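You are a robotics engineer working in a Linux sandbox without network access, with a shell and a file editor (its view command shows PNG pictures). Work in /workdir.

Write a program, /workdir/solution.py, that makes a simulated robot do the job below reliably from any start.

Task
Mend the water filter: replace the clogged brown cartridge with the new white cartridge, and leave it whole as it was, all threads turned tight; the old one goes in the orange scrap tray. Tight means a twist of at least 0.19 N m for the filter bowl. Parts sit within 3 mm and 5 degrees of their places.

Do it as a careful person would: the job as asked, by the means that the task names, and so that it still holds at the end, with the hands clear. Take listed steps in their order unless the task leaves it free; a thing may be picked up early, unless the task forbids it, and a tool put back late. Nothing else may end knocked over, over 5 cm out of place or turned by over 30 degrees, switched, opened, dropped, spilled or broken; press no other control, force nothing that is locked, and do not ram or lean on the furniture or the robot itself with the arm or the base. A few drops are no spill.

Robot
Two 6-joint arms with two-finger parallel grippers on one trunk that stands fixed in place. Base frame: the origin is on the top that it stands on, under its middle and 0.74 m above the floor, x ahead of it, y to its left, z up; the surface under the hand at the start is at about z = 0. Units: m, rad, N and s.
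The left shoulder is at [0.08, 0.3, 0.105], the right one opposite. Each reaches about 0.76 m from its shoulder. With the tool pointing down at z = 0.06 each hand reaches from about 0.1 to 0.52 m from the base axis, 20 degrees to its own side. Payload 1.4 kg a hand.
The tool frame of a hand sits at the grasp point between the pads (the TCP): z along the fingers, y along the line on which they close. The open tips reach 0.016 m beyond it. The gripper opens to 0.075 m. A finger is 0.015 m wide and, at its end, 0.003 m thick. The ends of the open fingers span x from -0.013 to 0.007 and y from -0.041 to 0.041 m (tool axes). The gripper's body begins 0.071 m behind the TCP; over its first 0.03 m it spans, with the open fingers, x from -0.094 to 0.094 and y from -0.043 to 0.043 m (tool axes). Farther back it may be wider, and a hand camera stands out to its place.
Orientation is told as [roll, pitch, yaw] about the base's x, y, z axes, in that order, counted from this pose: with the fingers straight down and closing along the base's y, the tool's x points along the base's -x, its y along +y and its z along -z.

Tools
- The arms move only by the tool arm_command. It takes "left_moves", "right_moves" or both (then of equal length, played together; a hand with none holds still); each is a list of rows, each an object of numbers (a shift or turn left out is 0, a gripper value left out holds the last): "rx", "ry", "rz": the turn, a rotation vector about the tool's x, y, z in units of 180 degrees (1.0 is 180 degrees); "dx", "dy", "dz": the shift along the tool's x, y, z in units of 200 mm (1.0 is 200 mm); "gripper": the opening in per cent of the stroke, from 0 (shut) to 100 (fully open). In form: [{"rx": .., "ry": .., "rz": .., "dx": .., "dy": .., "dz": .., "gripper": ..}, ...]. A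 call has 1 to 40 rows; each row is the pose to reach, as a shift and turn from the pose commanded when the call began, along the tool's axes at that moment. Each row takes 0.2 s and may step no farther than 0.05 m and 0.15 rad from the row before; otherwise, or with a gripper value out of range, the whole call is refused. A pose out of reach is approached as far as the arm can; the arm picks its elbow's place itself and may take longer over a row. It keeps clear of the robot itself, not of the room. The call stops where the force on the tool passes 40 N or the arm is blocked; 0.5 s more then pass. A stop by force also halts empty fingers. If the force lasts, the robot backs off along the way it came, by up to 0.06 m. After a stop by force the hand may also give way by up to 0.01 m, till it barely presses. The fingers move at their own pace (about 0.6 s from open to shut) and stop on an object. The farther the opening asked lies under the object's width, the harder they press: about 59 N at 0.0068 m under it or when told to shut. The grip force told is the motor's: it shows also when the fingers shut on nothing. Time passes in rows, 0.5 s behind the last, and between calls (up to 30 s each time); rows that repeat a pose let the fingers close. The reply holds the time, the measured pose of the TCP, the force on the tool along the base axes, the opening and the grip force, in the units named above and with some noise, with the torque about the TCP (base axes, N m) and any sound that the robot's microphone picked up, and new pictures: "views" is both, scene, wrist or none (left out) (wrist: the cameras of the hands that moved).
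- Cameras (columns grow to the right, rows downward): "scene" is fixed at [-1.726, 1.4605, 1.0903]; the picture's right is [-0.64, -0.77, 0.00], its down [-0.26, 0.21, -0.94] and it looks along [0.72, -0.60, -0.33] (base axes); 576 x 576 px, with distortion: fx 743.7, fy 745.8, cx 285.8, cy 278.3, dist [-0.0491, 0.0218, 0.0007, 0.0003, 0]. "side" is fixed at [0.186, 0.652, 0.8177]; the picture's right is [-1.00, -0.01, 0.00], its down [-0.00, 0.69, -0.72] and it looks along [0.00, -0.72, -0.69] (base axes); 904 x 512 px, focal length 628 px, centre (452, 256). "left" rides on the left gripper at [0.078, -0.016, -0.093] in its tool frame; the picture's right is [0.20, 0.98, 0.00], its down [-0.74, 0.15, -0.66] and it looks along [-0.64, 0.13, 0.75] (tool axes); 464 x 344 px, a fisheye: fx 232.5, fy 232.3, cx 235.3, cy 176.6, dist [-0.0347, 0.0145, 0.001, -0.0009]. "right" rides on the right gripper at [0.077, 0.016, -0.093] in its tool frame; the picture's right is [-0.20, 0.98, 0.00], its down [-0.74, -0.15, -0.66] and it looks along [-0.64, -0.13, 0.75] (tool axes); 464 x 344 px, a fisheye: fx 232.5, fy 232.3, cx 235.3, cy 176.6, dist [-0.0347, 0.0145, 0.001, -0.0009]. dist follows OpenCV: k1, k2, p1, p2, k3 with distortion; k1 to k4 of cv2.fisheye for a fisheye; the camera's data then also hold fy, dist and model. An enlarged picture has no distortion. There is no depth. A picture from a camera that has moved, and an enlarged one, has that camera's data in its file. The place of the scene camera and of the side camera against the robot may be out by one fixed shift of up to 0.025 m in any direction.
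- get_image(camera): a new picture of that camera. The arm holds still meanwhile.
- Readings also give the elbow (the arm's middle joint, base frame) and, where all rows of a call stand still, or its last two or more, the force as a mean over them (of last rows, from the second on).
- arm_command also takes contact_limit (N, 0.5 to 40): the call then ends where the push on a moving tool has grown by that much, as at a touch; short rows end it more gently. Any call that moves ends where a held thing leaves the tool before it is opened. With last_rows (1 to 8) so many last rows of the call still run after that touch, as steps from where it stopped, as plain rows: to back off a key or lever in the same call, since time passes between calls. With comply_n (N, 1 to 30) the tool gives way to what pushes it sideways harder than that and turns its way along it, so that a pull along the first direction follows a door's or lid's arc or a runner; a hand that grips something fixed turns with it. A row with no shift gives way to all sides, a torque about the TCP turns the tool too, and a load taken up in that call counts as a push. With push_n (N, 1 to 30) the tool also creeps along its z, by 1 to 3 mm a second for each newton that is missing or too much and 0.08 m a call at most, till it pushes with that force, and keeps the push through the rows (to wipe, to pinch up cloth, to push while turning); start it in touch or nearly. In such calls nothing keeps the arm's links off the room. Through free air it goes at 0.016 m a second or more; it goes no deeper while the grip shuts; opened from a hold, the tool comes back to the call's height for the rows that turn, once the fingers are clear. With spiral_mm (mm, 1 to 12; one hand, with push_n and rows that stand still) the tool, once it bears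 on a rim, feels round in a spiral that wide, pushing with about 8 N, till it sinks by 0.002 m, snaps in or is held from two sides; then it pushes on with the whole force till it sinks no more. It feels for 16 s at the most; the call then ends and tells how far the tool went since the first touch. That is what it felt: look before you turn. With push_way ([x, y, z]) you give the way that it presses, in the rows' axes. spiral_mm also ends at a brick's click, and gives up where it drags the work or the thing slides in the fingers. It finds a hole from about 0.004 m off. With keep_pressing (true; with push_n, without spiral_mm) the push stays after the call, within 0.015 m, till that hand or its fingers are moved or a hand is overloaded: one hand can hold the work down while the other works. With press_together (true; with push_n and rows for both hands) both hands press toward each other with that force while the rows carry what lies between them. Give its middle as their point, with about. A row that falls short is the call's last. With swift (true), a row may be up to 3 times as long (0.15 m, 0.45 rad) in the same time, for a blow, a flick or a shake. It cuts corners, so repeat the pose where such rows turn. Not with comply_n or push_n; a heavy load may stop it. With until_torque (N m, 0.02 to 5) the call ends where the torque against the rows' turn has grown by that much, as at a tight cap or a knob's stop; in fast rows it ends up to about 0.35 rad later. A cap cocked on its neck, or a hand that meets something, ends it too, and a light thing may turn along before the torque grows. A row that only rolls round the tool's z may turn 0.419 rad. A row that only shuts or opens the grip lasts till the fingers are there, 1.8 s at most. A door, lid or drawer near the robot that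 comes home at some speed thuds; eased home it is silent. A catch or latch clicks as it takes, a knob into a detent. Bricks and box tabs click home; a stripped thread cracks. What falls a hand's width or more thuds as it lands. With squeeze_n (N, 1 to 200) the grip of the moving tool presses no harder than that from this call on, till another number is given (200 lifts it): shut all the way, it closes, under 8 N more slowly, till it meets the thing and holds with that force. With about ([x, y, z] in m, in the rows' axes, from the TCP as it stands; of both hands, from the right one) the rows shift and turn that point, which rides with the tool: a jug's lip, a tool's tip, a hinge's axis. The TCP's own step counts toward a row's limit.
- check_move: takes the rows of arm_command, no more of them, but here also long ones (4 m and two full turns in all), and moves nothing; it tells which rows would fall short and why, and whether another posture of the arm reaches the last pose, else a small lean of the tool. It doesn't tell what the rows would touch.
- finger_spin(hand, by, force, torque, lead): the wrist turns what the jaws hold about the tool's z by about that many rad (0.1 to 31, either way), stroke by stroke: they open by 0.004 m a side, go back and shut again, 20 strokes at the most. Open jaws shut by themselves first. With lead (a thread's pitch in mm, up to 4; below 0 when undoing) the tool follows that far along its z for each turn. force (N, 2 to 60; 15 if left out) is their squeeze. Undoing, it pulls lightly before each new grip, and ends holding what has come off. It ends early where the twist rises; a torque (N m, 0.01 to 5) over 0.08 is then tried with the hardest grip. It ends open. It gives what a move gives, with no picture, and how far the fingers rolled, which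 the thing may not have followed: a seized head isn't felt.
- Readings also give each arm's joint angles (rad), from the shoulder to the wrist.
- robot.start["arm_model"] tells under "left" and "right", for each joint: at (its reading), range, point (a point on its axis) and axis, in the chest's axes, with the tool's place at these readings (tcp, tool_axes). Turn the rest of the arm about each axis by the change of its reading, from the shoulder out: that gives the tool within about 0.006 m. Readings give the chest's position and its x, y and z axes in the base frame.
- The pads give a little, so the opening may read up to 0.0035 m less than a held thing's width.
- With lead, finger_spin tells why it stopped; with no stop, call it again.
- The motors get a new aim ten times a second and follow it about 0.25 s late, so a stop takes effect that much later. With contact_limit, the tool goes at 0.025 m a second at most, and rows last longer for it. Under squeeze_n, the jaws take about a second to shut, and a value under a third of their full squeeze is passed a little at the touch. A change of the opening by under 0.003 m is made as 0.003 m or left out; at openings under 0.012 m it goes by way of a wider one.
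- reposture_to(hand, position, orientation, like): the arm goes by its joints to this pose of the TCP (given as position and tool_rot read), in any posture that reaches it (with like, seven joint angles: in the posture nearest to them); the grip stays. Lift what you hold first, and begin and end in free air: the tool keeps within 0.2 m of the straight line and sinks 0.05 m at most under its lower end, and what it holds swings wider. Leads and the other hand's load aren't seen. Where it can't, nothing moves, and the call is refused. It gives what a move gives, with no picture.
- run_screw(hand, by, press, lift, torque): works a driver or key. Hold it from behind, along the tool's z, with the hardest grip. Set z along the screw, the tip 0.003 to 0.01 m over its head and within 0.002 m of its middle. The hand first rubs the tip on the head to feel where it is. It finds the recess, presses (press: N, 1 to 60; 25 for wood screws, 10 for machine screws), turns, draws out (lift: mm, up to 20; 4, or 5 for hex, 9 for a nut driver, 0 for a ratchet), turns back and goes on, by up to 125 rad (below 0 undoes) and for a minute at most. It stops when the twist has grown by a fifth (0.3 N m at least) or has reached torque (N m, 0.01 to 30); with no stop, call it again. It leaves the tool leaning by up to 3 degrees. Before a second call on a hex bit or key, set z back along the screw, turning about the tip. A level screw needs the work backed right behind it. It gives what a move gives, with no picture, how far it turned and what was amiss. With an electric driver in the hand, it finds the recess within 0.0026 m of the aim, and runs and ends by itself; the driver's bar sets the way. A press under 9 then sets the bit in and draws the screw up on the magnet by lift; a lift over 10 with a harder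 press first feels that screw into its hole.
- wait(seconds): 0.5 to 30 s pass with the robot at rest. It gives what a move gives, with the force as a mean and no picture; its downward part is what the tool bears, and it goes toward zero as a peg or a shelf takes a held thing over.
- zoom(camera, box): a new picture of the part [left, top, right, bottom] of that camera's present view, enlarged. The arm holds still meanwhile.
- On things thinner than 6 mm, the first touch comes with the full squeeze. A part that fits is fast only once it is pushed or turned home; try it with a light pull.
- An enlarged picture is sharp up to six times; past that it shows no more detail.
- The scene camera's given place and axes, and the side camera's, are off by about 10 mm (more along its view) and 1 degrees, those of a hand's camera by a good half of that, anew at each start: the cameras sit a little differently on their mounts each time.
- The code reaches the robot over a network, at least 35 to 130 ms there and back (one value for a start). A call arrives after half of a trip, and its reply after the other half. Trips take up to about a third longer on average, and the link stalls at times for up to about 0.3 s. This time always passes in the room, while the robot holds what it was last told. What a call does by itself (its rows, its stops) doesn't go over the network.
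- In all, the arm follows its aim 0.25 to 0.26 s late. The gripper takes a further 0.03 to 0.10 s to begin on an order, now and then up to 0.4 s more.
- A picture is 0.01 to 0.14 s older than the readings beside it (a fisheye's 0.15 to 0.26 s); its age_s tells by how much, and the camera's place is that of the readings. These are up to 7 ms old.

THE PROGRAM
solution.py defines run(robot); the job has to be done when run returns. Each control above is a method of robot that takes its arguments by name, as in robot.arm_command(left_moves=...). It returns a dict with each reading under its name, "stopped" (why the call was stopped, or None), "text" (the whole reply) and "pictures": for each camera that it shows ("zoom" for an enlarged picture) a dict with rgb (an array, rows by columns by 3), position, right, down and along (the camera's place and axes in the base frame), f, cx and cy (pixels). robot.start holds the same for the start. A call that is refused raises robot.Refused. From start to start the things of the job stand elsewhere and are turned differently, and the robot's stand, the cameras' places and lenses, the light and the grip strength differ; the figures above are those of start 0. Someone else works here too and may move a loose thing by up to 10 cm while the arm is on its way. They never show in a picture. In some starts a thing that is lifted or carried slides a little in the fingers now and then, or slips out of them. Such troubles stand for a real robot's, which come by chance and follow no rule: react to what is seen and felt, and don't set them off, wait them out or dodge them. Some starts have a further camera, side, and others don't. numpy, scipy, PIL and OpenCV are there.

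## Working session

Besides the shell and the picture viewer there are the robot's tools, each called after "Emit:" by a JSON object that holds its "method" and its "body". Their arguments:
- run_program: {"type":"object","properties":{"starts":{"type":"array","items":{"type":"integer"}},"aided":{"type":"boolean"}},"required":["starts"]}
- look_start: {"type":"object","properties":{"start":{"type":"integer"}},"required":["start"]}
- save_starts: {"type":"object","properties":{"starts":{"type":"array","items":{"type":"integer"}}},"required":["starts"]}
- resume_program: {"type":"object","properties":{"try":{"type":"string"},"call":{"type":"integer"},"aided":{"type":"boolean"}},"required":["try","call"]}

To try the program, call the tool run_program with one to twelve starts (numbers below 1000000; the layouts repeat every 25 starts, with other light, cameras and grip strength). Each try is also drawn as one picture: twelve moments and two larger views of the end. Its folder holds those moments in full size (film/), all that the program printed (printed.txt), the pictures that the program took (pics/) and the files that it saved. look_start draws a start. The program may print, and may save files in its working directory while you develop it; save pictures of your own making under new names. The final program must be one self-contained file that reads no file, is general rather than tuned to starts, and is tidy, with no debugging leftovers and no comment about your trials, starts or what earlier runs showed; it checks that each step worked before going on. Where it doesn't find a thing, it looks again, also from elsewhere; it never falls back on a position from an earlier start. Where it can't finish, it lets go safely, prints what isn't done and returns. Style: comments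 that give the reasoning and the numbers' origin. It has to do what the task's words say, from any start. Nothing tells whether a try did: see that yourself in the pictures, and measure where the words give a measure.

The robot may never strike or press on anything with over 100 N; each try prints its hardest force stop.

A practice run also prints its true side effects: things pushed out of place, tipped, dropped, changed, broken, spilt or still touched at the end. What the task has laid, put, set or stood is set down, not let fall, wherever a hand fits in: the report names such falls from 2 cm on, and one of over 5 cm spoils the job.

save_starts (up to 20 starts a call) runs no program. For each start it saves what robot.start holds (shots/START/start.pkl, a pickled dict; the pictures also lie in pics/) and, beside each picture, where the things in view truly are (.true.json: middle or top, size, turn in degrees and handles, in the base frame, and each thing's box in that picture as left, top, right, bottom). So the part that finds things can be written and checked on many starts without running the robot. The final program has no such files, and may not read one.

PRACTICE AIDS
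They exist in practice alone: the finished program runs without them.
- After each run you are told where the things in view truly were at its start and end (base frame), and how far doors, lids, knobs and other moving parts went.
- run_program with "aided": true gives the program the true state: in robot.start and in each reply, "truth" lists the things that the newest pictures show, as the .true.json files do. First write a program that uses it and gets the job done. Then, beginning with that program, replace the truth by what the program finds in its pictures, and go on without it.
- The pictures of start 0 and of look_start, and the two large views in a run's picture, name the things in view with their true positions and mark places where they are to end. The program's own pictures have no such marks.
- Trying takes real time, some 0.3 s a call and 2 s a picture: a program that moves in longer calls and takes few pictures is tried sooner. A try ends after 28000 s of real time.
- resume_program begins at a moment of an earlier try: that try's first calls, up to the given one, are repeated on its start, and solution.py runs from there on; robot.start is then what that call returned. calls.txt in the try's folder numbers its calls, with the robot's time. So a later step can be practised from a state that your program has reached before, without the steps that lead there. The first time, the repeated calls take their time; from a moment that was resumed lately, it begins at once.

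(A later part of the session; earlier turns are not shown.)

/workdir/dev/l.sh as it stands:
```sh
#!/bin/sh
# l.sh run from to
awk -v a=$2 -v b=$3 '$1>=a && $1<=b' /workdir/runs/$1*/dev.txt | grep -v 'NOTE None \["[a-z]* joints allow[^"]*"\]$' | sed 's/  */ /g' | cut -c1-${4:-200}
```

```bash
cd /workdir; cat src/p3.py src/p4.py
```

```text
# ------------------------------------------------------------------ shapes

class Shape:
    """The outline of a thing about its own z axis.

    Drums and open tubes (radius, bottom, top) hide what is behind them. Rings (radius, z), the
    two flanks of walls (radius, bottom, top) and straight lines (from, to) show as edges. So do
    the sides (from, to, height) of a plate: by their foot if they face the eye, else by their top.
    """

    def __init__(self, drums=(), rings=(), walls=(), lines=(), tubes=(), sides=()):
        self.drums, self.rings, self.walls = list(drums), list(rings), list(walls)
        self.lines, self.tubes, self.sides = list(lines), list(tubes), list(sides)

    def __add__(self, other):
        return Shape(**{kind: items + vars(other)[kind] for kind, items in vars(self).items()})

    def raised(self, by):
        drums, walls, tubes = ([(radius, bottom + by, top + by) for radius, bottom, top in items]
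                               for items in (self.drums, self.walls, self.tubes))
        return Shape(drums, [(radius, z + by) for radius, z in self.rings], walls,
                     [(a + by * UP, b + by * UP) for a, b in self.lines], tubes,
                     [(a + by * UP, b + by * UP, height) for a, b, height in self.sides])

    def edges(self, eye, step):
        """Points about step apart on the edges that show from eye, and the edges' directions there."""
        points, tangents, lines = [], [], list(self.lines)
        for radius, z in self.rings:
            ring = circle(radius, z, int(2 * np.pi * radius / step) + 6)
            points.append(ring)
            tangents.append(np.cross(UP, ring) / radius)
        for radius, bottom, top in self.walls:
            flank = np.arccos(min(radius / norm(eye[:2]), 1))
            for side in radius * heading(bearing(eye) + np.array([flank, -flank])):
                lines.append((side + bottom * UP, side + top * UP))
        for a, b, height in self.sides:
            lines.append(np.array([a, b]) + height * UP * (np.cross(b - a, UP) @ (eye - a) < 0))
        for a, b in lines:
            n = int(norm(b - a) / step) + 1
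            points.append(a + np.outer((np.arange(n) + 0.5) / n, b - a))
            tangents.append(np.tile((b - a) / norm(b - a), (n, 1)))
        points, tangents = np.vstack(points), np.vstack(tangents)
        shown = ~self.hides(points, eye)
        return points[shown], tangents[shown]

    def hides(self, points, eye):
        way, hidden = eye - points + 1e-9, np.zeros(len(points), bool)
        a, b, c = ((u[:, :2] * v[:, :2]).sum(1) for u, v in ((way, way), (points, way), (points, points)))
        for k, (radius, bottom, top) in enumerate(self.drums + self.tubes):  # each shrunk, not to hide its own edges
            root = np.sqrt(np.maximum(b * b - a * (c - (radius - 2e-4)**2), 0))
            near, far = (-root - b) / a, (root - b) / a
            caps = np.sort([(z - points[:, 2]) / way[:, 2] for z in (bottom + 1e-4, top - 1e-4)], 0).clip(0, 1)
            through = (k >= len(self.drums)) & (near < caps[0]) & (caps[1] < far)
            hidden |= (np.minimum(far, caps[1]) > np.maximum(near, caps[0])) & ~through
        return hidden


def drum(radius, bottom, top):
    return Shape([(radius, bottom, top)], [(radius, bottom), (radius, top)], [(radius, bottom, top)])


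def polygon(corners, closed=True):
    corners = np.array(corners, float)
    return Shape(lines=list(zip(corners, np.roll(corners, -1, 0)))[:None if closed else -1])


def rectangle(half_x, half_y, z):
    return np.array([[half_x, half_y, z], [-half_x, half_y, z], [-half_x, -half_y, z], [half_x, -half_y, z]])


# The right hand at full opening (x, y, z in mm, tool axes; the left is its mirror image), measured
# from its camera's pictures: the finger edges that always show, and the corners of a finger and the palm.
FINGER_EDGES = np.array([
    [(5, 37.7, 16), (-3, 37.3, 14.5)], [(5, -38.3, 15.6), (-3, -37.6, 14.3)],
    [(-5.1, 36.9, 13), (-44.9, 39, -36.1)], [(-5, -37.2, 13), (-45.1, -38.1, -36)],
    [(5.9, 40.3, 15), (8.2, 43.9, -11.9)], [(6.2, -40.7, 15), (8, -43.5, -12)],
    [(7.5, 45, -14), (-4.9, 68, -41.5)], [(7.3, -44.9, -14), (-3, -69.7, -40.7)]]) / 1000
FINGER_CORNERS = np.array([(7, 36.5, 17), (-4, 36.5, 16), (7, 42, 17), (-57, 37.5, -48), (15, 37.5, -66),
                           (-4, 71, -41), (-12, 74, -50), (8, 62, -70), (-60, 58, -70)]) / 1000
PALM_CORNERS = np.array(list(itertools.product((-96, 8), (-62, 62), (-68, -110)))) / 1000


# ------------------------------------------------------------------- views

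Sight = namedtuple("Sight", "pose match length")  # match: the share of the edges, that long in all, that fit


def evidence(*sights):
    """The length of edge that fits beyond chance, which gives a match of 0.45. Rival readings of a picture go by it."""
    return sum((sight.match - 0.45) * sight.length for sight in sights)


class View:
    """A hand camera's picture, placed by the arm's readings and the camera's measured mount."""

    def __init__(self, arm, picture):
        self.arm, self.rgb = arm, picture["rgb"]
        self.tool = compose(camera_pose(picture), inverse(arm.given_camera))
        self.eye, self.axes = compose(self.tool, arm.camera)
        self.focal = np.array([picture["f"], picture.get("fy", picture["f"])])
        self.centre, self.lens = np.array([picture["cx"], picture["cy"]]), np.r_[1, picture["dist"][:4]]
        finger = FINGER_CORNERS - [0, (FULL_OPENING - arm.gap) / 2, 0]
        self.hand = [ConvexHull(corners).equations for corners in (finger, finger * [1, -1, 1], PALM_CORNERS)]
        self.screens = []  # (shape, pose) of whatever else stands in the way
        # Logarithms make edges and colours the same in light and shade. Colour edges count double.
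        logs = np.log(self.rgb.astype(np.float32) + 25)
        self.soft = cv2.GaussianBlur(2 * logs - logs.mean(2, keepdims=True), (0, 0), 0.8)

    def project(self, X):
        local = (X - self.eye) @ self.axes
        off = norm(local[..., :2], axis=-1) + 1e-12
        angle = np.arctan2(off, local[..., 2])
        bent = angle * np.polyval(self.lens[::-1], np.minimum(angle**2, 2.5))
        return local[..., :2] * (bent / off)[..., None] * self.focal + self.centre

    def shows(self, X):
        """Which points are inside the picture, whose corners past 1.09 rad are black, and not hidden."""
        pixels = self.project(X)
        shown = ((pixels > 4) & (pixels < np.array(self.rgb.shape[1::-1]) - 5)).all(-1)
        shown &= norm((pixels - self.centre) / self.focal, axis=-1) < 1.07
        eye, local = ((Y - self.tool[0]) @ self.tool[1] for Y in (self.eye, X))
        for faces in self.hand:  # with a margin, or its strong edges would be taken for a faint one beside them
            rate = (local - eye) @ faces[:, :3].T
            crossing = (0.0015 - faces[:, :3] @ eye - faces[:, 3]) / (rate + 1e-12)
            shown &= np.where(rate < 0, crossing, 0).max(-1) > np.where(rate < 0, np.inf, crossing).min(-1)
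        for shape, (p, R) in self.screens:
            shown &= ~shape.hides((X - p) @ R, (self.eye - p) @ R)
        return shown

    def outline(self, shape, pose, pivot, step):
        """The shape's edges in the picture: pixels, normals, weights, and how they answer to its motion."""
        p, R = pose
        points, tangents = shape.edges((self.eye - p) @ R, step)
        X = p + points @ R.T
        shown = self.shows(X)
        X, tangents = X[shown], tangents[shown] @ R.T
        pixels = self.project(X)
        slopes = np.stack([(self.project(X + 1e-4 * axis) - pixels) / 1e-4 for axis in LEVEL], 2)
        along = np.einsum("nij,nj->ni", slopes, tangents)
        normals = along[:, ::-1] * [1, -1] / norm(along, axis=1)[:, None]
        across = np.einsum("ni,nij->nj", normals, slopes)
        weights = norm(along, axis=1) / norm(across, axis=1)  # an edge seen end-on counts for little
        return pixels, normals, weights, np.hstack([across, np.cross(X - p - R @ pivot, across)])

    def contrast(self, pixels, normals, reach):
        """Edge strength across each point, out to reach pixels either way."""
        lines = pixels[:, None] + np.arange(-reach - 1, reach + 2)[:, None] * normals[:, None]
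        total = 0
        for aside in (-2.5, -0.8, 0.8, 2.5):  # averaging along the edge mutes grain and speckle
            at = (lines + aside * (normals[:, ::-1] * [1, -1])[:, None]).astype(np.float32)
            total = total + cv2.remap(self.soft, at, None, cv2.INTER_LINEAR, borderMode=cv2.BORDER_REPLICATE)
        return norm(total[:, 2:] - total[:, :-2], axis=2) / 8

    def fit(self, shape, pose, spread, pivot=np.zeros(3), step=0.003):
        """Lays the shape on the picture's edges.

        The columns of spread are the likely errors of pose: a shift of pivot and a turn about it.
        """
        rng, moved, size = np.random.default_rng(0), np.zeros(spread.shape[1]), spread.shape[1]
        for stage, scale in enumerate((1, 0.3, 0, 0, 0, 0)):
            pixels, normals, weights, slopes = self.outline(shape, pose, pivot, step if scale else step / 2)
            if len(pixels) < 15:
                return Sight(pose, 0.0, 0.0)
            slopes, each = slopes @ spread, np.arange(len(pixels))
            if scale:  # a random search over the whole spread, on edges that are blurred less and less
                scatter = scale * np.sqrt((slopes**2).sum(1).mean())
                reach = int(3.2 * scatter) + 5
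                edges = self.contrast(pixels, normals, reach)
                edges /= edges + 0.05
                trials = rng.normal(size=(4000, size)) * scale
                for turn in range(7):
                    blur = max(1, scatter / 6 * 0.6**turn)
                    ridge = cv2.GaussianBlur(edges, (0, 1), blur) - cv2.GaussianBlur(edges, (0, 1), 3 * blur + 2)
                    ridge = np.pad(ridge / (ridge.std() + 1e-9), ((0, 0), (1, 1)))
                    at = np.rint(trials @ slopes.T).astype(int).clip(-reach - 1, reach + 1) + reach + 1
                    score = ridge[each, at] @ weights / weights.sum() - 0.015 * ((trials + moved)**2).sum(1)
                    best = trials[np.argsort(-score)[:40]]
                    jitter = rng.normal(size=(1000, size)) * rng.uniform(0.08, 0.4, (1000, 1)) * scale * 0.65**turn
                    trials = np.vstack([best, np.repeat(best, 25, 0) + jitter])
                change = best[0]
            else:  # then least squares on the nearest edge, with strays weighted down
                reach = max(3, 7 - stage)
                edges, steps = self.contrast(pixels, normals, reach), np.arange(-reach, reach + 1)
                k = np.argmax(edges * np.exp(-0.5 * (steps / reach)**2), 1).clip(1, 2 * reach - 1)
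                before, peak, after = (edges[each, k + d] for d in (-1, 0, 1))
                found = (peak >= np.maximum(before, after)) * weights * peak**2 / (peak**2 + 0.03**2)
                offsets = steps[k] + (0.5 * (before - after) / np.minimum(before - 2 * peak + after, -1e-6)).clip(-1, 1)
                change = np.zeros(size)
                for _ in range(5):
                    weighted = slopes.T * found / (1 + (offsets - slopes @ change)**2)**2 / 4
                    change = np.linalg.solve(weighted @ slopes + np.eye(size), weighted @ offsets - moved)
            moved, motion = moved + change, spread @ change
            R = rot(motion[3:]) @ pose[1]
            pose = pose[0] + motion[:3] + (pose[1] - R) @ pivot, R
        match = found @ (abs(offsets - slopes @ change) < 1.2) / weights.sum()
        return Sight(pose, float(match), float(weights.sum() * step / 2))

    def fit_widely(self, shape, pose, spread, pivot):
        """Drums also fit, less well, about 0.02 from their place. So a middling match is tried from all round."""
        sights = [self.fit(shape, pose, spread, pivot)]
        if sights[0].match < 0.7:
            sights += [self.fit(shape, shifted(pose, by), spread, pivot) for by in 0.018 * np.vstack([LEVEL, -LEVEL])]
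        return max(sights, key=evidence)


def likely(shift, turn, axes=LEVEL):
    """A spread for View.fit from standard errors along and about the given axes."""
    return np.kron(np.eye(2), axes) * np.r_[np.broadcast_to(shift, 3), np.broadcast_to(turn, 3)]


def first_sight(view, thing):
    """Fits a thing near its noted place. The readings lean by 2 to 6 degrees about the hand."""
    hand = compose(inverse(thing.pose), view.tool)[0]
    return view.fit_widely(thing.shape(), thing.pose, likely([0.012, 0.012, 0.007], [0.06, 0.06, 0.04]), hand)


def measure_mount(arm, picture):
    """The camera sits 5 to 20 mm and about 0.6 degrees off its given place; its own fingers show which way."""
    view = View(arm, picture)
    view.hand = []
    fingers = Shape(lines=FINGER_EDGES * arm.mirror)
    near, wider = (view.fit(fingers, view.tool, likely(shift, 0.01), arm.camera[0], 0.002) for shift in (0.005, 0.013))
    seen = wider if wider.match > near.match + 0.06 else near
    if seen.match > 0.75:
        arm.camera = compose(inverse(seen.pose), (view.eye, view.axes))


# ------------------------------------------------------------------ things
# Sizes are measured from pictures. A thing's z starts at its underside.
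# Each thing has a shape for View.fit, a pattern of (colour, points, weight) for scan,
# and a body for the arms to keep clear of.

Part = namedtuple("Part", "name radius height colour")
BASE = Part("base", 0.04, 0.042, "blue")
BROWN = Part("brown cartridge", 0.026, 0.025, "orange")
WHITE = Part("white cartridge", 0.026, 0.025, "white")
LOWER_MESH = Part("lower mesh", 0.0275, 0.01, "grey")
RESIN = Part("resin cartridge", 0.026, 0.025, "orange")
UPPER_MESH = Part("upper mesh", 0.0275, 0.01, "grey")
CARBON = Part("carbon cartridge", 0.026, 0.025, "grey")
STRAINER = Part("strainer", 0.0275, 0.0105, "green")
BOWL = Part("bowl", 0.034, 0.1455, "blue")
UPPER_PARTS = [RESIN, UPPER_MESH, CARBON, STRAINER]
CLOGGED = [BASE, BROWN, LOWER_MESH, *UPPER_PARTS, BOWL]
MENDED = [BASE, WHITE, LOWER_MESH, *UPPER_PARTS, BOWL]

SPIGOT = 0.007  # its height; it is 0.016 wide, with a 0.002 chamfer
BOWL_SEAT = 0.0345  # the tight bowl's rim over the table
BOWL_CAP = 0.1275  # the cap's top over the rim; the eight-sided knob stands on it
KNOB = 0.034  # across its flats
PITCH, THREAD = 0.002, 0.006  # the thread's pitch and length


def outline_of(part):
    if part is BASE:
        neck = Shape([(0.029, 0.032, 0.04)], [(0.0293, 0.04)])
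        plate = Shape(sides=[(a, b, 0.006) for a, b in polygon(rectangle(0.084, 0.0525, 0)).lines])
        return plate + drum(0.04, 0.006, 0.032) + neck
    if part is BOWL:  # clear between its blue collar and cap
        return Shape([(0.0335, 0, 0.012), (0.034, 0.1228, BOWL_CAP - 0.002), (0.017, BOWL_CAP, part.height)],
                     [(0.0306, 0.0117), (0.034, 0.1228), (0.0315, BOWL_CAP), (0.0176, part.height)],
                     [(0.0333, 0.012, 0.1228), (0.0176, BOWL_CAP, part.height)])
    return drum(part.radius, 0, part.height)


def border(half_x, half_y, z):
    corners = rectangle(half_x, half_y, z)
    return np.linspace(corners, np.roll(corners, -1, 0), 4, endpoint=False).reshape(-1, 3)


class Pile:
    """Parts that stand on one another: on the base, on the table or in a hand."""
    step = 0.003
    loose = THREAD  # how far a bowl on the base still has to be screwed down

    def __init__(self, parts, pose=None):
        self.parts, self.pose = list(parts), pose

    name = property(lambda self: "filter" if BASE in self.parts else self.parts[0].name)
    least_match = property(lambda self: 0.4 if BASE in self.parts else 0.5)  # the base's edges are blue on blue
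    turns = property(lambda self: np.arange(0, 180 if BASE in self.parts else 1, 15) * DEG)
    reach = property(lambda self: 0.085 if BASE in self.parts else max(part.radius for part in self.parts))
    top = property(lambda self: self.level(self.parts[-1]) + self.parts[-1].height)
    pivot = property(lambda self: self.top / 2 * UP)

    def level(self, part):
        if part is BOWL:
            return BOWL_SEAT + self.loose if BASE in self.parts else 0.0
        return sum(below.height for below in self.parts[:self.parts.index(part)])

    def foot_of(self, part):
        return self.pose[0] + self.level(part) * UP

    def shape(self):
        shape = sum((outline_of(part).raised(self.level(part)) for part in self.parts), Shape())
        if self.parts == [WHITE]:  # the shade round its foot makes it look this wide
            shape = drum(0.0265, 0, WHITE.height)
        if BOWL not in self.parts:
            return shape + Shape([(0.008, 0, 0.006)], [(0.004, SPIGOT)], [(0.008, 0, 0.005)]).raised(self.top)
        if BASE not in self.parts:
            return shape + Shape(rings=[(0.0335, 0)], walls=[(0.0335, 0, 0.012)])
        inside = Shape([(0.0275, BASE.height, 0.147)])  # seen through the bowl, its edges are too faint
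        return outline_of(BASE) + outline_of(BOWL).raised(self.level(BOWL)) + inside

    def screen(self):
        """What the pile hides when it is held. The bowl is clear but for its collar and its cap."""
        if BOWL in self.parts:
            return Shape([(0.035, 0.12, BOWL_CAP)], tubes=[(0.0345, -0.001, 0.013), (0.0295, -0.001, 0.013)])
        return Shape([(self.reach, 0, self.top)])

    def pattern(self):
        lid = self.parts[-1]
        top = circle(0.024, self.top - 0.02) if lid is BOWL else circle(0.017, self.top)
        if BASE in self.parts:
            return [(lid.colour, top, 0.4), ("blue", circle(0.032, 0.03), 0.2),
                    ("wood", border(0.07, 0.04, 0.006), -0.2), ("wood", border(0.1, 0.068, 0), 0.2)]
        return [(lid.colour, top, 0.6), ("wood", circle(self.reach + 0.017, min(self.top / 2, 0.012), 16), 0.4)]

    def body(self):
        centre = self.pose[0]
        pieces = [post(centre, 0.034, self.top - 0.018), post(centre, 0.018, self.top)] if BOWL in self.parts else [
            post(centre, 0.028, self.top), post(centre, 0.008, self.top + SPIGOT)]
        if BASE in self.parts:  # with its two pipe stubs and its plate
            pieces += [post(centre, 0.04, 0.034), block(self.pose, 0.067, 0.012, 0.032),
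                       block(self.pose, 0.084, 0.0525, 0.008)]
        return lambda X: np.minimum.reduce([piece(X) for piece in pieces])

    def balls(self):
        """The pile as an arm's load."""
        levels = np.linspace(0.005, self.top - 0.003, int(self.top / 0.035) + 2)
        centres = np.vstack([circle(self.reach - 0.006, z, 8) for z in levels])
        return np.c_[self.pose[0] + centres @ self.pose[1].T, np.full(len(centres), 0.009)]


def wall_behind(base, leaflet):
    """The base is bolted square to the table, 0.45 from its edge on the leaflet's side; there the wall rises."""
    back = base[1][:, 1] * np.sign((leaflet[0] - base[0]) @ base[1][:, 1])
    return lambda X: 0.45 - (X - base[0]) @ back


class Tray:
    name, parts, pose, step, least_match = "scrap tray", (), None, 0.003, 0.7
    turns, reach, floor, top = np.arange(0, 180, 10) * DEG, 0.08, 0.004, 0.028
    pivot = top * UP

    def shape(self):
        return polygon(rectangle(0.065, 0.055, self.top))

    def pattern(self):
        inside = np.vstack([border(0.056, 0.046, self.top), circle(0.025, self.top, 6)])
        return [("orange", inside, 0.6), ("orange", border(0.076, 0.066, self.top), -0.4)]

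    def body(self):
        return block(self.pose, 0.065, 0.055, self.top)


class Leaflet:
    """The instructions, a leaning board that is only in the way."""
    name, pose, step, least_match = "leaflet", None, 0.008, 0.75
    turns, pivot, reach = np.arange(0, 360, 8) * DEG, 0.1 * UP, 0.09
    corners = np.array([[-0.21, 0.028, 0.265], [-0.21, -0.097, 0], [0.21, -0.097, 0], [0.21, 0.028, 0.265]])

    def shape(self):
        return polygon(self.corners, closed=False)  # its top edge is lost against the wall

    def pattern(self):
        sides = np.linspace(self.corners[1:3], self.corners[::3], 9)[1:8:2] * [0.9, 1, 1]
        face = np.linspace(sides[:, 0], sides[:, 1], 9).reshape(-1, 3).round(4)
        before, beside = np.linspace([-0.2, -0.115, 0], [0.2, -0.115, 0], 9), rectangle(0.235, 0.015, 0) - [0, 0.085, 0]
        return [("print", face, 0.6), ("wood", np.vstack([before, beside]), 0.4)]

    def body(self):
        """A wedge, grown by 0.015 since it is only seen from afar."""
        front = np.array([0, -0.265, 0.125]) / 0.293
        back = np.array([0, 0.265, 0.069]) / 0.274
        faces = [(front, 0.088), (back, 0.094), ((1, 0, 0), 0.21), ((-1, 0, 0), 0.21), (UP, 0.265), ((0, -1, 0), 0.097)]
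        return convex(self.pose, [(normal, offset + 0.015) for normal, offset in faces])
```

```bash
cd /workdir; cat src/dev0.py; cat dev/v.py; sh dev/l.sh 050_start238 515 560 200; ls runs | tail -30
```

```text
# DEV ONLY
import pickle, time, os, traceback, glob
np.set_printoptions(precision=1, suppress=True, linewidth=250)
PARTS={p.name:p for p in CLOGGED+[WHITE]}
class D: n=0; t=0; views=[]; out=None; truth=None; depth=0
def say(*a):
    D.out=D.out or open('dev.txt','w'); print('%4d %6.1f'%(D.n,D.t),' '*D.depth,*a,file=D.out,flush=True)
def mm(v): return '['+' '.join('%.1f'%(x*1000) for x in v)+']'
def dg(v): return '['+' '.join('%.1f'%(x/DEG) for x in v)+']'
def tstr(T,keys=None):
    return ' '.join('%s(%d %d %d t%d%s)'%(t['name'].replace('clogged ','').replace('filter ','').replace('orange scrap ','')[:4],*np.round(np.array(t['centre'])*1000),t['tilt'],' y%d'%t['yaw'] if 'bowl' in t['name'] else '') for t in sorted([t for t in T if 'centre' in t and 'leaflet' not in t['name']],key=lambda t:t['centre'][2]))
class Proxy:
    def __init__(s,r): s.r=r; s.start=r.start; s.Refused=r.Refused
    def __getattr__(s,name):
        def f(**kw):
            D.n+=1; r=getattr(s.r,name)(**kw); D.t=r.get('t',D.t); D.last=r
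            if 'truth' in r: D.truth=r['truth']
            if name=='check_move' and 'every row is in reach' not in r['text']: say('CHECK',r['text'][:300].replace('\n',' '))
            if name=='arm_command':
                extra=[l for l in r['text'].split('\n') if not any(l.startswith(k) for k in('t:','left_','right_','chest','left joints allow','right joints allow','stops so far'))]
                if extra or r['stopped']: say('NOTE',r['stopped'],extra)
            return r
        return f
_play=play
def play(moves, gripper=None, **options):
    r=_play(moves,gripper,**options)
    for a in moves: say('.',a.side[0],'n%d'%len(moves[a]),'' if gripper is None else 'g%d'%gripper,*options.values(),'p',mm(a.pose[0]),'aim-p',mm(a.aim[0]-a.pose[0]),dg(rotvec(a.aim[1]@a.pose[1].T)),'F',a.force,'T',mm(a.torque),'gap %.1f'%(a.gap*1000),*['Y%d/%d'%(t['yaw'],t['centre'][2]*1000) for t in D.truth or [] if 'bowl' in t['name'] and 'centre' in t])
    return r
_fit=View.fit
def fit(s,shape,pose,spread,*a,**k):
    r=_fit(s,shape,pose,spread,*a,**k)
    if hasattr(s,'rec'):
        s.rec['fits'].append((vars(shape),pose,r.pose,r.match,r.length,[(vars(x),p) for x,p in s.screens],spread,a,k))
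        if not D.quiet: say('fit %.2f L%.2f'%(r.match,r.length),'at',mm(r.pose[0]),'moved',mm(r.pose[0]-pose[0]),'lean',dg(r.pose[1][:2,2]),'<-',traceback.extract_stack()[-2].name)
    return r
View.fit=fit; D.quiet=False
_look=Job.look
def look(s,arm,at=None):
    v=_look(s,arm,at); pic=dict(D.last['pictures'][arm.side])
    v.rec=dict(n=D.n,side=arm.side,pic=pic,gap=arm.gap,camera=arm.camera,given=arm.given_camera,tint=arm.table_tint,fits=[],truth=D.last.get('truth')); D.views.append(v.rec)
    if D.last.get('truth') and not D.quiet: say('LOOK',arm.side[0],tstr(D.last['truth']))
    return v
Job.look=look
def desc(x):
    if isinstance(x,Arm): return x.side
    if isinstance(x,(Pile,Tray)): return x.name
    if isinstance(x,Hold): return 'h%.3f/t%d'%(x.height,round(x.tilt/DEG))
    if isinstance(x,list): return '+'.join(p.name[:3] for p in x)
    if isinstance(x,float): return '%.4f'%x
    if isinstance(x,Part): return x.name
    return ''
def traced(name):
    g=getattr(Job,name)
    def f(s,*a):
        say('>',name,*[desc(x) for x in a]); D.depth+=1; q=D.quiet; D.quiet=q or name in('survey','seek')
        try: r=g(s,*a)
        except Trouble as e: say('! TROUBLE',e); raise
        finally: D.depth-=1; D.quiet=q
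        if name in('parting','lower','lifts','twist'): say('<',name,desc(r) or r)
        if name=='seat': say('OFFSET',mm(r[1]))
        return r
    setattr(Job,name,f)
for _n in 'survey seek lose take set_aside scrap stack pull_apart unscrew tighten recover parting lower lifts press twist withdraw close_in centre seat'.split(): traced(_n)
def pstate(p): return p and dict(vars(p),parts=[x.name for x in p.parts])
def pload(d):
    if not d: return None
    p=Pile([]); vars(p).update(d); p.parts=[PARTS[n] for n in d['parts']]; return p
SKIP=('astray','base','robot','room','arms','filter','tray','leaflet','piles','other','held','hold')
_step=Job.step
def step(s):
    st=dict(n=D.n,start=s.robot.start,piles=[pstate(p) for p in s.piles],tray=s.tray.pose,leaflet=s.leaflet.pose,job={k:v for k,v in vars(s).items() if k not in SKIP},
            arms=[(pstate(a.held),a.hold and tuple(a.hold),{k:v for k,v in vars(a).items() if k not in SKIP}) for a in s.arms])
    pickle.dump(st,open('state_%d.pkl'%D.n,'wb')); say('STEP',[desc(p.parts) for p in s.piles],[a.held and desc(a.held.parts) for a in s.arms])
    if STOP_AT and STOP_AT(s): raise SystemExit
    return _step(s)
Job.step=step; STOP_AT=None
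_run=run
def run(robot):
    r=Proxy(robot); t0=time.time()
    if robot.start.get('t',0)>1:
        st=pickle.load(open(open('/workdir/resume.txt').read().strip(),'rb')); D.n=st['n']; r.start=st['start']
        def survey(s):
            s.piles=[pload(p) for p in st['piles']]; s.filter=s.piles[0]; s.tray.pose=st['tray']; s.leaflet.pose=st['leaflet']; vars(s).update(st['job'])
            for a,(h,hold,v) in zip(s.arms,st['arms']): vars(a).update(v); a.held=pload(h); a.hold=hold and Hold(*hold)
            for a in s.arms:
                a.note(robot.start)
                if norm(a.pose[0]-a.aim[0])>0.02: a.aim=a.pose
            for th in (s.tray,s.leaflet,*s.piles): s.place(th,th.pose)
            s.room['wall']=wall_behind(s.filter.pose,s.leaflet.pose)
        Job.survey=survey
    try: _run(r)
    except SystemExit: pass
    except Exception: say(traceback.format_exc()); print(traceback.format_exc()[-600:])
    finally: pickle.dump(D.views,open('views.pkl','wb')); say('END real %.0f cpu %.0f'%(time.time()-t0,time.process_time()))
# v.py run n1 n2 ... : overlays of the fits in these pictures
exec(open('/workdir/dev/off.py').read()); use('p1','p2','p3','p4','p5')
def load(run):
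    return pickle.load(open(glob.glob(f'/workdir/runs/{run}*/views.pkl')[0],'rb'))
class FA: pass
def mkview(r):
    a=FA(); a.gap=r['gap']; a.camera=r['camera']; a.given_camera=r['given']; a.table_tint=r['tint']; return View(a,r['pic'])
if __name__=='__main__':
    R={r['n']:r for r in load(sys.argv[1])}; ims=[]; k=float(__import__('os').environ.get('K',1.4))
    for n in sys.argv[2:]:
        n,_,w=n.partition(':'); r=R[min(R,key=lambda m:abs(m-int(n)))]; v=mkview(r); im=up(v.rgb,k); F=r['fits']
        if w: F=[F[int(i)] for i in w.split(',') if i!='x']
        for i,f in enumerate(F):
            v.screens=[(Shape(**s),p) for s,p in f[5]]; dots(im,v.outline(Shape(**f[0]),f[2],np.zeros(3),.003)[0],k,[(255,255,0),(255,0,255),(0,255,255),(255,0,0)][i%4],10)
        cv2.putText(im,'%d %s'%(r['n'],' '.join('%.2f'%f[3] for f in F)),(5,20),0,.6,(0,255,0),2); ims.append(im)
    sheet(ims,3 if len(ims)>4 else 2)
 515 647.1 . l n1 g0 30 p [293.7 98.9 43.5] aim-p [0.6 -2.0 -0.4] [-0.4 0.2 -0.6] F [ 1.1 -0.9 4. ] T [-10.0 80.0 60.0] gap 53.4 Y143/73
 516 647.1 LOOK l tray(197 -236 14 t0) whit(297 104 16 t0) resi(380 359 16 t0) brow(195 -236 20 t180) mesh(298 103 34 t0) mesh(380 359 34 t0) carb(380 359 51 t0) top (380 359 69 t0) bowl(262 252 73 t0
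 516 647.1 fit 0.82 L0.30 at [293.1 96.8 1.2] moved [-0.5 0.4 0.3] lean [1.2 2.7] <- follow
 517 650.4 . l n13 p [294.9 101.6 86.5] aim-p [-1.9 -0.3 4.1] [-0.3 -0.1 -0.3] F [ 1.1 -0.4 -2.8] T [20.0 -90.0 40.0] gap 53.4 Y143/73
 518 650.4 LOOK l tray(197 -236 14 t0) resi(380 359 16 t0) brow(195 -236 20 t180) mesh(380 359 34 t0) carb(380 359 51 t0) whit(297 105 58 t0) top (380 359 69 t0) bowl(262 252 73 t0 y143) mesh(298 105 
 518 650.4 > parting white cartridge whi+low 
 518 650.4 fit 0.35 L0.38 at [297.3 96.1 3.5] moved [4.2 -0.6 2.3] lean [1.5 2.6] <- fit
 518 650.4 fit 0.81 L0.30 at [293.6 100.1 44.4] moved [-0.7 0.5 0.4] lean [1.6 2.5] <- fit
 518 650.4 fit 0.80 L0.21 at [295.4 100.6 68.5] moved [0.4 -0.1 -0.4] lean [1.4 2.7] <- fit
 518 650.4 fit 0.46 L0.19 at [299.1 92.0 6.0] moved [6.1 -4.7 4.8] lean [3.2 5.3] <- fit
 518 650.4 < parting whi+low
 518 650.4 > recover
 518 650.4 STEP ['bas', 'bow', 'res+upp+car+str'] ['whi+low', None]
 518 650.4 > stack left filter -1.2219
 520 653.2 . l n9 p [161.6 32.3 130.5] aim-p [-2.1 -0.1 -0.8] [0.3 0.4 -0.5] F [0.4 1.6 1.1] T [0.0 -60.0 30.0] gap 53.4 Y143/73
 521 653.2 LOOK l tray(197 -236 14 t0) resi(380 359 16 t0) brow(195 -236 20 t180) mesh(380 359 34 t0) carb(380 359 51 t0) top (380 359 69 t0) bowl(262 252 73 t0 y143) whit(169 37 102 t0) mesh(169 36 1
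 521 653.2 fit 0.89 L0.30 at [159.5 31.8 88.3] moved [-0.4 0.9 0.4] lean [2.3 1.3] <- fit
 521 653.2 fit 0.87 L0.30 at [159.5 32.0 88.5] moved [-0.5 1.1 0.6] lean [2.4 1.1] <- fit
 521 653.2 fit 0.67 L0.72 at [153.1 21.9 4.2] moved [-4.8 -8.9 4.2] lean [1.3 1.8] <- fit_widely
 521 653.2 fit 0.65 L0.72 at [153.0 21.9 4.3] moved [-23.0 -8.9 4.3] lean [1.5 1.8] <- fit_widely
 521 653.2 fit 0.68 L0.72 at [153.1 21.9 4.2] moved [-4.8 -26.9 4.2] lean [1.2 1.9] <- fit_widely
 521 653.2 fit 0.68 L0.72 at [153.0 22.0 4.4] moved [-4.9 -8.8 -13.6] lean [1.4 1.8] <- fit_widely
 521 653.2 fit 0.68 L0.72 at [153.1 21.9 4.2] moved [13.2 -8.9 4.2] lean [1.2 1.8] <- fit_widely
 521 653.2 fit 0.64 L0.72 at [153.0 21.9 4.3] moved [-4.9 9.1 4.3] lean [1.4 1.8] <- fit_widely
 521 653.2 fit 0.45 L0.81 at [146.9 19.2 -26.3] moved [-11.0 -11.6 -8.3] lean [0.3 3.0] <- fit_widely
 521 653.2 > centre left filter 0.0870 0.0030
 522 655.2 . l n2 p [155.6 26.9 132.2] aim-p [1.3 -3.5 1.0] [-0.3 -0.9 0.4] F [ 1.1 -2. 0.7] T [20.0 30.0 -60.0] gap 53.4 Y143/73
 523 655.2 LOOK l tray(197 -236 14 t0) resi(380 359 16 t0) brow(195 -236 20 t180) mesh(380 359 34 t0) carb(380 359 51 t0) top (380 359 69 t0) bowl(262 252 73 t0 y143) whit(163 32 103 t1) mesh(163 31 1
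 523 655.2 fit 0.84 L0.30 at [154.3 26.4 89.7] moved [-0.0 0.2 0.2] lean [1.8 1.3] <- fit
 523 655.2 fit 0.81 L0.30 at [154.2 26.5 89.8] moved [-0.1 0.3 0.3] lean [1.8 1.3] <- fit
 523 655.2 fit 0.69 L0.72 at [154.4 21.3 4.0] moved [1.4 -0.7 -0.5] lean [1.3 1.9] <- follow
 524 656.4 . l n2 p [157.5 23.0 134.8] aim-p [1.4 -0.2 -0.6] [-0.1 -0.8 0.4] F [-1.3 2.2 -1.7] T [40.0 70.0 -30.0] gap 53.4 Y143/73
 525 656.4 LOOK l tray(197 -236 14 t0) resi(380 359 16 t0) brow(195 -236 20 t180) mesh(380 359 34 t0) carb(380 359 51 t0) top (380 359 69 t0) bowl(262 252 73 t0 y143) whit(165 27 106 t1) mesh(164 27 1
 525 656.4 fit 0.79 L0.30 at [156.6 21.5 92.9] moved [-0.1 -0.0 0.1] lean [1.2 2.3] <- fit
 525 656.4 fit 0.85 L0.30 at [156.6 21.5 92.9] moved [-0.1 -0.0 0.1] lean [1.3 2.4] <- fit
 525 656.4 fit 0.69 L0.75 at [154.4 21.3 4.4] moved [0.1 -0.0 0.4] lean [1.2 1.8] <- follow
 525 656.4 > centre left filter 0.0630 0.0020
 526 658.0 . l n4 p [157.3 23.2 107.7] aim-p [0.8 -0.0 0.1] [0.1 -0.6 0.1] F [-0.7 0.3 1. ] T [30.0 40.0 -60.0] gap 53.4 Y143/73
 527 658.0 LOOK l tray(197 -236 14 t0) resi(380 359 16 t0) brow(195 -236 20 t180) mesh(380 359 34 t0) carb(380 359 51 t0) top (380 359 69 t0) bowl(262 252 73 t0 y143) whit(165 28 78 t1) mesh(165 27 96
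 527 658.0 fit 0.87 L0.30 at [156.3 22.7 65.0] moved [-0.0 0.2 -0.0] lean [1.1 1.5] <- fit
 527 658.0 fit 0.86 L0.30 at [156.3 22.8 65.0] moved [-0.0 0.3 0.0] lean [1.1 1.6] <- fit
 527 658.0 fit 0.69 L0.69 at [154.5 22.7 2.7] moved [0.1 1.5 -1.7] lean [1.2 1.9] <- follow
 528 659.3 . l n2 p [157.4 24.9 106.1] aim-p [-0.2 -0.4 1.8] [-0.5 0.0 -0.6] F [ 1.2 -3.2 0.5] T [20.0 0.0 90.0] gap 53.4 Y143/73
 529 659.3 LOOK l tray(197 -236 14 t0) resi(380 359 16 t0) brow(195 -236 20 t180) mesh(380 359 34 t0) carb(380 359 51 t0) top (380 359 69 t0) bowl(262 252 73 t0 y143) whit(164 29 77 t2) mesh(164 28 94
 529 659.3 fit 0.87 L0.30 at [156.7 23.7 64.3] moved [0.0 0.1 0.0] lean [1.0 2.0] <- fit
 529 659.3 fit 0.87 L0.30 at [156.7 23.7 64.3] moved [0.0 0.1 0.1] lean [1.0 2.0] <- fit
 529 659.3 fit 0.68 L0.68 at [155.6 22.4 3.9] moved [1.1 -0.3 1.3] lean [1.3 2.1] <- follow
 529 659.3 > centre left filter 0.0540 0.0010
 530 660.5 . l n2 p [158.1 24.5 100.2] aim-p [-0.1 -0.5 0.4] [-0.5 0.2 -0.7] F [ 1.3 -2.5 1.6] T [40.0 -30.0 0.0] gap 53.4 Y143/73
 531 660.5 LOOK l tray(197 -236 14 t0) resi(380 359 16 t0) brow(195 -236 20 t180) mesh(380 359 34 t0) carb(380 359 51 t0) top (380 359 69 t0) whit(165 29 71 t2) bowl(262 252 73 t0 y143) mesh(165 28 89
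 531 660.5 fit 0.87 L0.30 at [157.3 23.1 58.4] moved [0.0 0.0 0.0] lean [1.0 2.4] <- fit
 531 660.5 fit 0.88 L0.30 at [157.3 23.1 58.4] moved [0.0 0.0 0.0] lean [1.0 2.3] <- fit
 531 660.5 fit 0.66 L0.67 at [155.6 21.9 3.8] moved [0.0 -0.5 -0.1] lean [1.2 2.2] <- follow
 532 661.6 . l n2 p [157.6 25.2 99.5] aim-p [-0.4 0.1 0.1] [-0.2 0.2 -0.7] F [ 1. -3.2 0.9] T [0.0 0.0 30.0] gap 53.4 Y143/73
 533 661.6 LOOK l tray(197 -236 14 t0) resi(380 359 16 t0) brow(195 -236 20 t180) mesh(380 359 34 t0) carb(380 359 51 t0) top (380 359 69 t0) whit(164 29 70 t1) bowl(262 252 73 t0 y143) mesh(164 29 88
 533 661.6 fit 0.86 L0.30 at [156.6 24.2 57.7] moved [-0.0 0.1 0.0] lean [1.4 2.2] <- fit
 533 661.6 fit 0.81 L0.30 at [156.5 24.4 57.8] moved [-0.1 0.2 0.1] lean [1.6 1.7] <- fit
 533 661.6 fit 0.60 L0.67 at [153.4 23.7 8.3] moved [-2.2 1.8 4.5] lean [1.7 2.6] <- follow
 534 662.8 . l n2 p [156.9 26.7 102.8] aim-p [-1.6 2.8 2.1] [0.3 0.3 -0.3] F [ 0.3 -1.5 -1.9] T [-10.0 -60.0 50.0] gap 53.4 Y143/73
 535 662.8 LOOK l tray(197 -236 14 t0) resi(380 359 16 t0) brow(195 -236 20 t180) mesh(380 359 34 t0) carb(380 359 51 t0) top (380 359 69 t0) whit(164 31 73 t2) bowl(262 252 73 t0 y143) mesh(164 30 91
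 535 662.8 fit 0.87 L0.30 at [155.8 25.4 60.8] moved [-0.0 -0.0 -0.0] lean [1.6 2.7] <- fit
 535 662.8 fit 0.88 L0.30 at [155.8 25.4 60.8] moved [-0.0 -0.0 -0.0] lean [1.6 2.7] <- fit
 535 662.8 fit 0.67 L0.67 at [153.3 23.8 9.2] moved [-0.1 0.1 0.9] lean [2.2 3.2] <- follow
 536 664.0 . l n2 p [157.1 29.1 104.4] aim-p [-1.7 2.5 0.3] [0.2 0.3 -0.3] F [-0.1 -1. -0.5] T [-50.0 -80.0 40.0] gap 53.4 Y143/73
 537 664.0 LOOK l tray(197 -236 14 t0) resi(380 359 16 t0) brow(195 -236 20 t180) mesh(380 359 34 t0) carb(380 359 51 t0) top (380 359 69 t0) bowl(262 252 73 t0 y143) whit(163 33 75 t2) mesh(163 33 92
 537 664.0 fit 0.87 L0.30 at [155.2 27.8 62.4] moved [0.0 0.0 -0.0] lean [2.1 2.7] <- fit
 537 664.0 fit 0.88 L0.30 at [155.2 27.8 62.4] moved [0.0 -0.0 -0.0] lean [2.1 2.9] <- fit
 537 664.0 fit 0.68 L0.67 at [152.8 24.0 9.5] moved [-0.5 0.2 0.2] lean [2.5 3.5] <- follow
 537 664.0 > seat left filter 0.0420 
 538 666.4 . l n8 p [157.6 30.4 93.9] aim-p [-1.3 -3.3 -1.6] [-0.8 0.0 -0.2] F [ 0.6 -1.9 5.7] T [90.0 -10.0 10.0] gap 53.4 Y143/73
 539 666.4 LOOK l tray(197 -236 14 t0) resi(380 359 16 t0) brow(195 -236 20 t180) mesh(380 359 34 t0) carb(380 359 51 t0) whit(164 34 65 t2) top (380 359 69 t0) bowl(262 252 73 t0 y143) mesh(164 34 82
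 539 666.4 fit 0.77 L0.30 at [156.0 28.3 52.2] moved [0.0 -0.1 -0.0] lean [2.6 3.3] <- fit
 539 666.4 fit 0.80 L0.30 at [156.0 28.2 52.2] moved [0.0 -0.2 -0.1] lean [2.7 3.3] <- fit
 539 666.4 fit 0.67 L0.66 at [154.0 23.6 9.5] moved [1.2 -0.3 0.0] lean [2.5 3.9] <- follow
 539 666.4 OFFSET [-1.7 0.2 1.0]
 539 666.4 > withdraw left
 540 667.3 . l n1 p [158.9 31.2 94.2] aim-p [-1.0 -0.8 -0.1] [0.1 -0.2 -0.3] F [ 0.6 -4.4 1.3] T [0.0 -10.0 50.0] gap 53.4 Y143/73
 541 668.3 . l n1 g100 200 p [159.2 31.1 94.2] aim-p [-1.3 -0.7 -0.1] [0.0 -0.1 -0.2] F [-0.9 1.8 -1.5] T [-20.0 -40.0 10.0] gap 74.9 Y143/73
 542 670.1 . l n6 p [158.3 41.8 135.8] aim-p [-0.2 0.7 -0.1] [0.7 -0.0 -0.3] F [ 0.5 0.5 -1.8] T [-50.0 0.0 40.0] gap 74.9 Y143/73
 543 670.1 LOOK l tray(197 -236 14 t0) resi(380 359 16 t0) brow(195 -236 20 t180) mesh(380 359 34 t0) carb(380 359 51 t0) whit(167 41 63 t14) top (380 359 69 t0) bowl(262 252 73 t0 y143) mesh(169 45 8
 543 670.1 fit 0.44 L1.11 at [154.1 22.8 5.5] moved [-3.8 -5.6 5.5] lean [2.3 2.0] <- fit_widely
 543 670.1 fit 0.43 L1.06 at [152.3 38.9 11.9] moved [-23.6 10.5 11.9] lean [5.6 0.7] <- fit_widely
 543 670.1 fit 0.39 L1.03 at [152.0 55.2 9.4] moved [-5.9 8.8 9.4] lean [2.5 0.2] <- fit_widely
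 543 670.1 fit 0.44 L1.11 at [152.6 23.7 8.5] moved [-5.3 -4.7 -9.5] lean [1.7 0.6] <- fit_widely
 543 670.1 fit 0.46 L1.11 at [152.6 23.5 8.7] moved [12.6 -4.9 8.7] lean [0.7 0.5] <- fit_widely
 543 670.1 fit 0.41 L1.11 at [154.8 22.6 5.4] moved [-3.1 12.2 5.4] lean [1.3 1.8] <- fit_widely
 543 670.1 fit 0.37 L1.19 at [168.1 18.3 -24.8] moved [10.2 -10.1 -6.8] lean [-0.5 3.4] <- fit_widely
 543 670.1 > recover
 543 670.1 STEP ['bas+whi+low', 'bow', 'res+upp+car+str'] [None, None]
 543 670.1 > take resin cartridge res+upp+car+str left h0.016/t30 0.0345
 544 671.7 . l n1 g100 200 p [158.4 42.0 135.9] aim-p [-0.3 0.5 -0.2] [0.6 -0.1 -0.1] F [-0.6 0.8 -0.9] T [-50.0 10.0 40.0] gap 74.9 Y143/73
 546 676.9 . l n22 p [321.2 360.5 118.9] aim-p [2.6 -0.1 0.0] [-0.2 -0.5 0.5] F [ 0.6 -0.7 1.9] T [30.0 80.0 0.0] gap 74.9 Y143/73
 547 676.9 LOOK l tray(197 -236 14 t0) resi(380 359 16 t0) brow(195 -236 20 t180) mesh(380 359 34 t0) carb(380 359 51 t0) whit(167 41 63 t14) top (380 359 69 t0) bowl(262 252 73 t0 y143) mesh(169 45 8
 547 676.9 fit 0.80 L0.63 at [385.4 357.7 3.5] moved [4.0 -4.6 3.5] lean [-0.8 1.3] <- fit_widely
 547 676.9 > close_in left resin cartridge 0.1080
 548 679.0 . l n7 p [356.6 355.7 70.6] aim-p [1.8 0.8 0.8] [-0.2 -0.5 0.1] F [-0.5 -0.1 1.5] T [20.0 50.0 10.0] gap 74.9 Y143/73
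 549 679.0 LOOK l tray(197 -236 14 t0) resi(380 359 16 t0) brow(195 -236 20 t180) mesh(380 359 34 t0) carb(380 359 51 t0) whit(167 41 63 t14) top (380 359 69 t0) bowl(262 252 73 t0 y143) mesh(169 45 8
 549 679.0 fit 0.75 L0.58 at [382.9 357.4 3.1] moved [-2.5 -0.3 -0.4] lean [-1.0 1.5] <- follow
 550 680.1 . l n2 p [353.4 357.0 70.7] aim-p [-2.3 0.8 0.2] [0.3 0.5 -0.5] F [ 3.9 0.4 -0.3] T [40.0 -60.0 70.0] gap 74.9 Y143/73
 551 680.1 LOOK l tray(197 -236 14 t0) resi(380 359 16 t0) brow(195 -236 20 t180) mesh(380 359 34 t0) carb(380 359 51 t0) whit(167 41 63 t14) top (380 359 69 t0) bowl(262 252 73 t0 y143) mesh(169 45 8
 551 680.1 fit 0.79 L0.58 at [382.1 358.9 3.8] moved [-0.9 1.4 0.7] lean [-1.1 1.5] <- follow
 552 681.9 . l n5 p [367.0 356.8 45.9] aim-p [1.5 3.7 -0.6] [0.6 -0.3 0.5] F [0.7 0.8 2.4] T [0.0 40.0 -20.0] gap 74.9 Y143/73
 553 681.9 LOOK l tray(197 -236 14 t0) resi(380 359 16 t0) brow(195 -236 20 t180) mesh(380 359 34 t0) carb(380 359 51 t0) whit(167 41 63 t14) top (380 359 69 t0) bowl(262 252 73 t0 y143) mesh(169 45 8
 553 681.9 fit 0.80 L0.55 at [381.7 359.0 3.2] moved [-0.4 0.2 -0.6] lean [-1.3 1.4] <- follow
 554 683.0 . l n2 p [366.3 359.3 44.7] aim-p [2.1 3.3 1.8] [0.6 -0.3 0.8] F [3.1 0.6 0.5] T [-20.0 60.0 -40.0] gap 74.9 Y143/73
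 555 683.0 LOOK l tray(197 -236 14 t0) resi(380 359 16 t0) brow(195 -236 20 t180) mesh(380 359 34 t0) carb(380 359 51 t0) whit(167 41 63 t14) top (380 359 69 t0) bowl(262 252 73 t0 y143) mesh(169 45 8
 555 683.0 fit 0.77 L0.55 at [380.9 360.6 3.6] moved [-0.8 1.5 0.5] lean [-1.3 1.4] <- follow
 556 684.5 . l n4 p [375.7 359.1 28.9] aim-p [1.7 2.9 -0.9] [0.5 -0.3 0.8] F [-1.6 0.5 1.9] T [-50.0 60.0 -50.0] gap 74.9 Y143/73
 557 684.5 LOOK l tray(197 -236 14 t0) resi(380 359 16 t0) brow(195 -236 20 t180) mesh(380 359 34 t0) carb(380 359 51 t0) whit(167 41 63 t14) top (380 359 69 t0) bowl(262 252 73 t0 y143) mesh(169 45 8
 557 684.5 fit 0.84 L0.52 at [381.8 359.0 2.5] moved [0.9 -1.6 -1.1] lean [-1.2 1.5] <- follow
 558 685.6 . l n2 p [378.6 359.5 27.5] aim-p [1.9 2.5 0.8] [0.3 -0.4 0.4] F [-3.5 -0.6 -0.7] T [-50.0 60.0 -40.0] gap 74.9 Y143/73
 559 685.6 LOOK l tray(197 -236 14 t0) resi(380 359 16 t0) brow(195 -236 20 t180) mesh(380 359 34 t0) carb(380 359 51 t0) whit(167 41 63 t14) top (380 359 69 t0) bowl(262 252 73 t0 y143) mesh(169 45 8
 559 685.6 fit 0.84 L0.51 at [381.3 359.6 3.0] moved [-0.5 0.6 0.4] lean [-1.1 1.5] <- follow
 560 686.8 . l n2 p [378.5 359.7 29.1] aim-p [-2.3 0.4 0.1] [-0.0 0.6 -0.4] F [ 3.6 -0.2 0.4] T [40.0 -30.0 100.0] gap 74.9 Y143/73
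042_start217
042_start218
042_start220
043_start225
043_start226
043_start228
043_start229
043_start230
043_start231
043_start232
043_start233
043_start234
043_start235
043_start236
047_start225
047_start231
048_start225
049_start225
050_start237
050_start238
050_start239
050_start240
050_start241
050_start242
050_start243
050_start244
050_start245
050_start246
050_start247
050_start248
```

```bash
cd /workdir; K=1.5 python3 dev/v.py 050_start238 531 533 537 543:0
```

```text
(no output)
```

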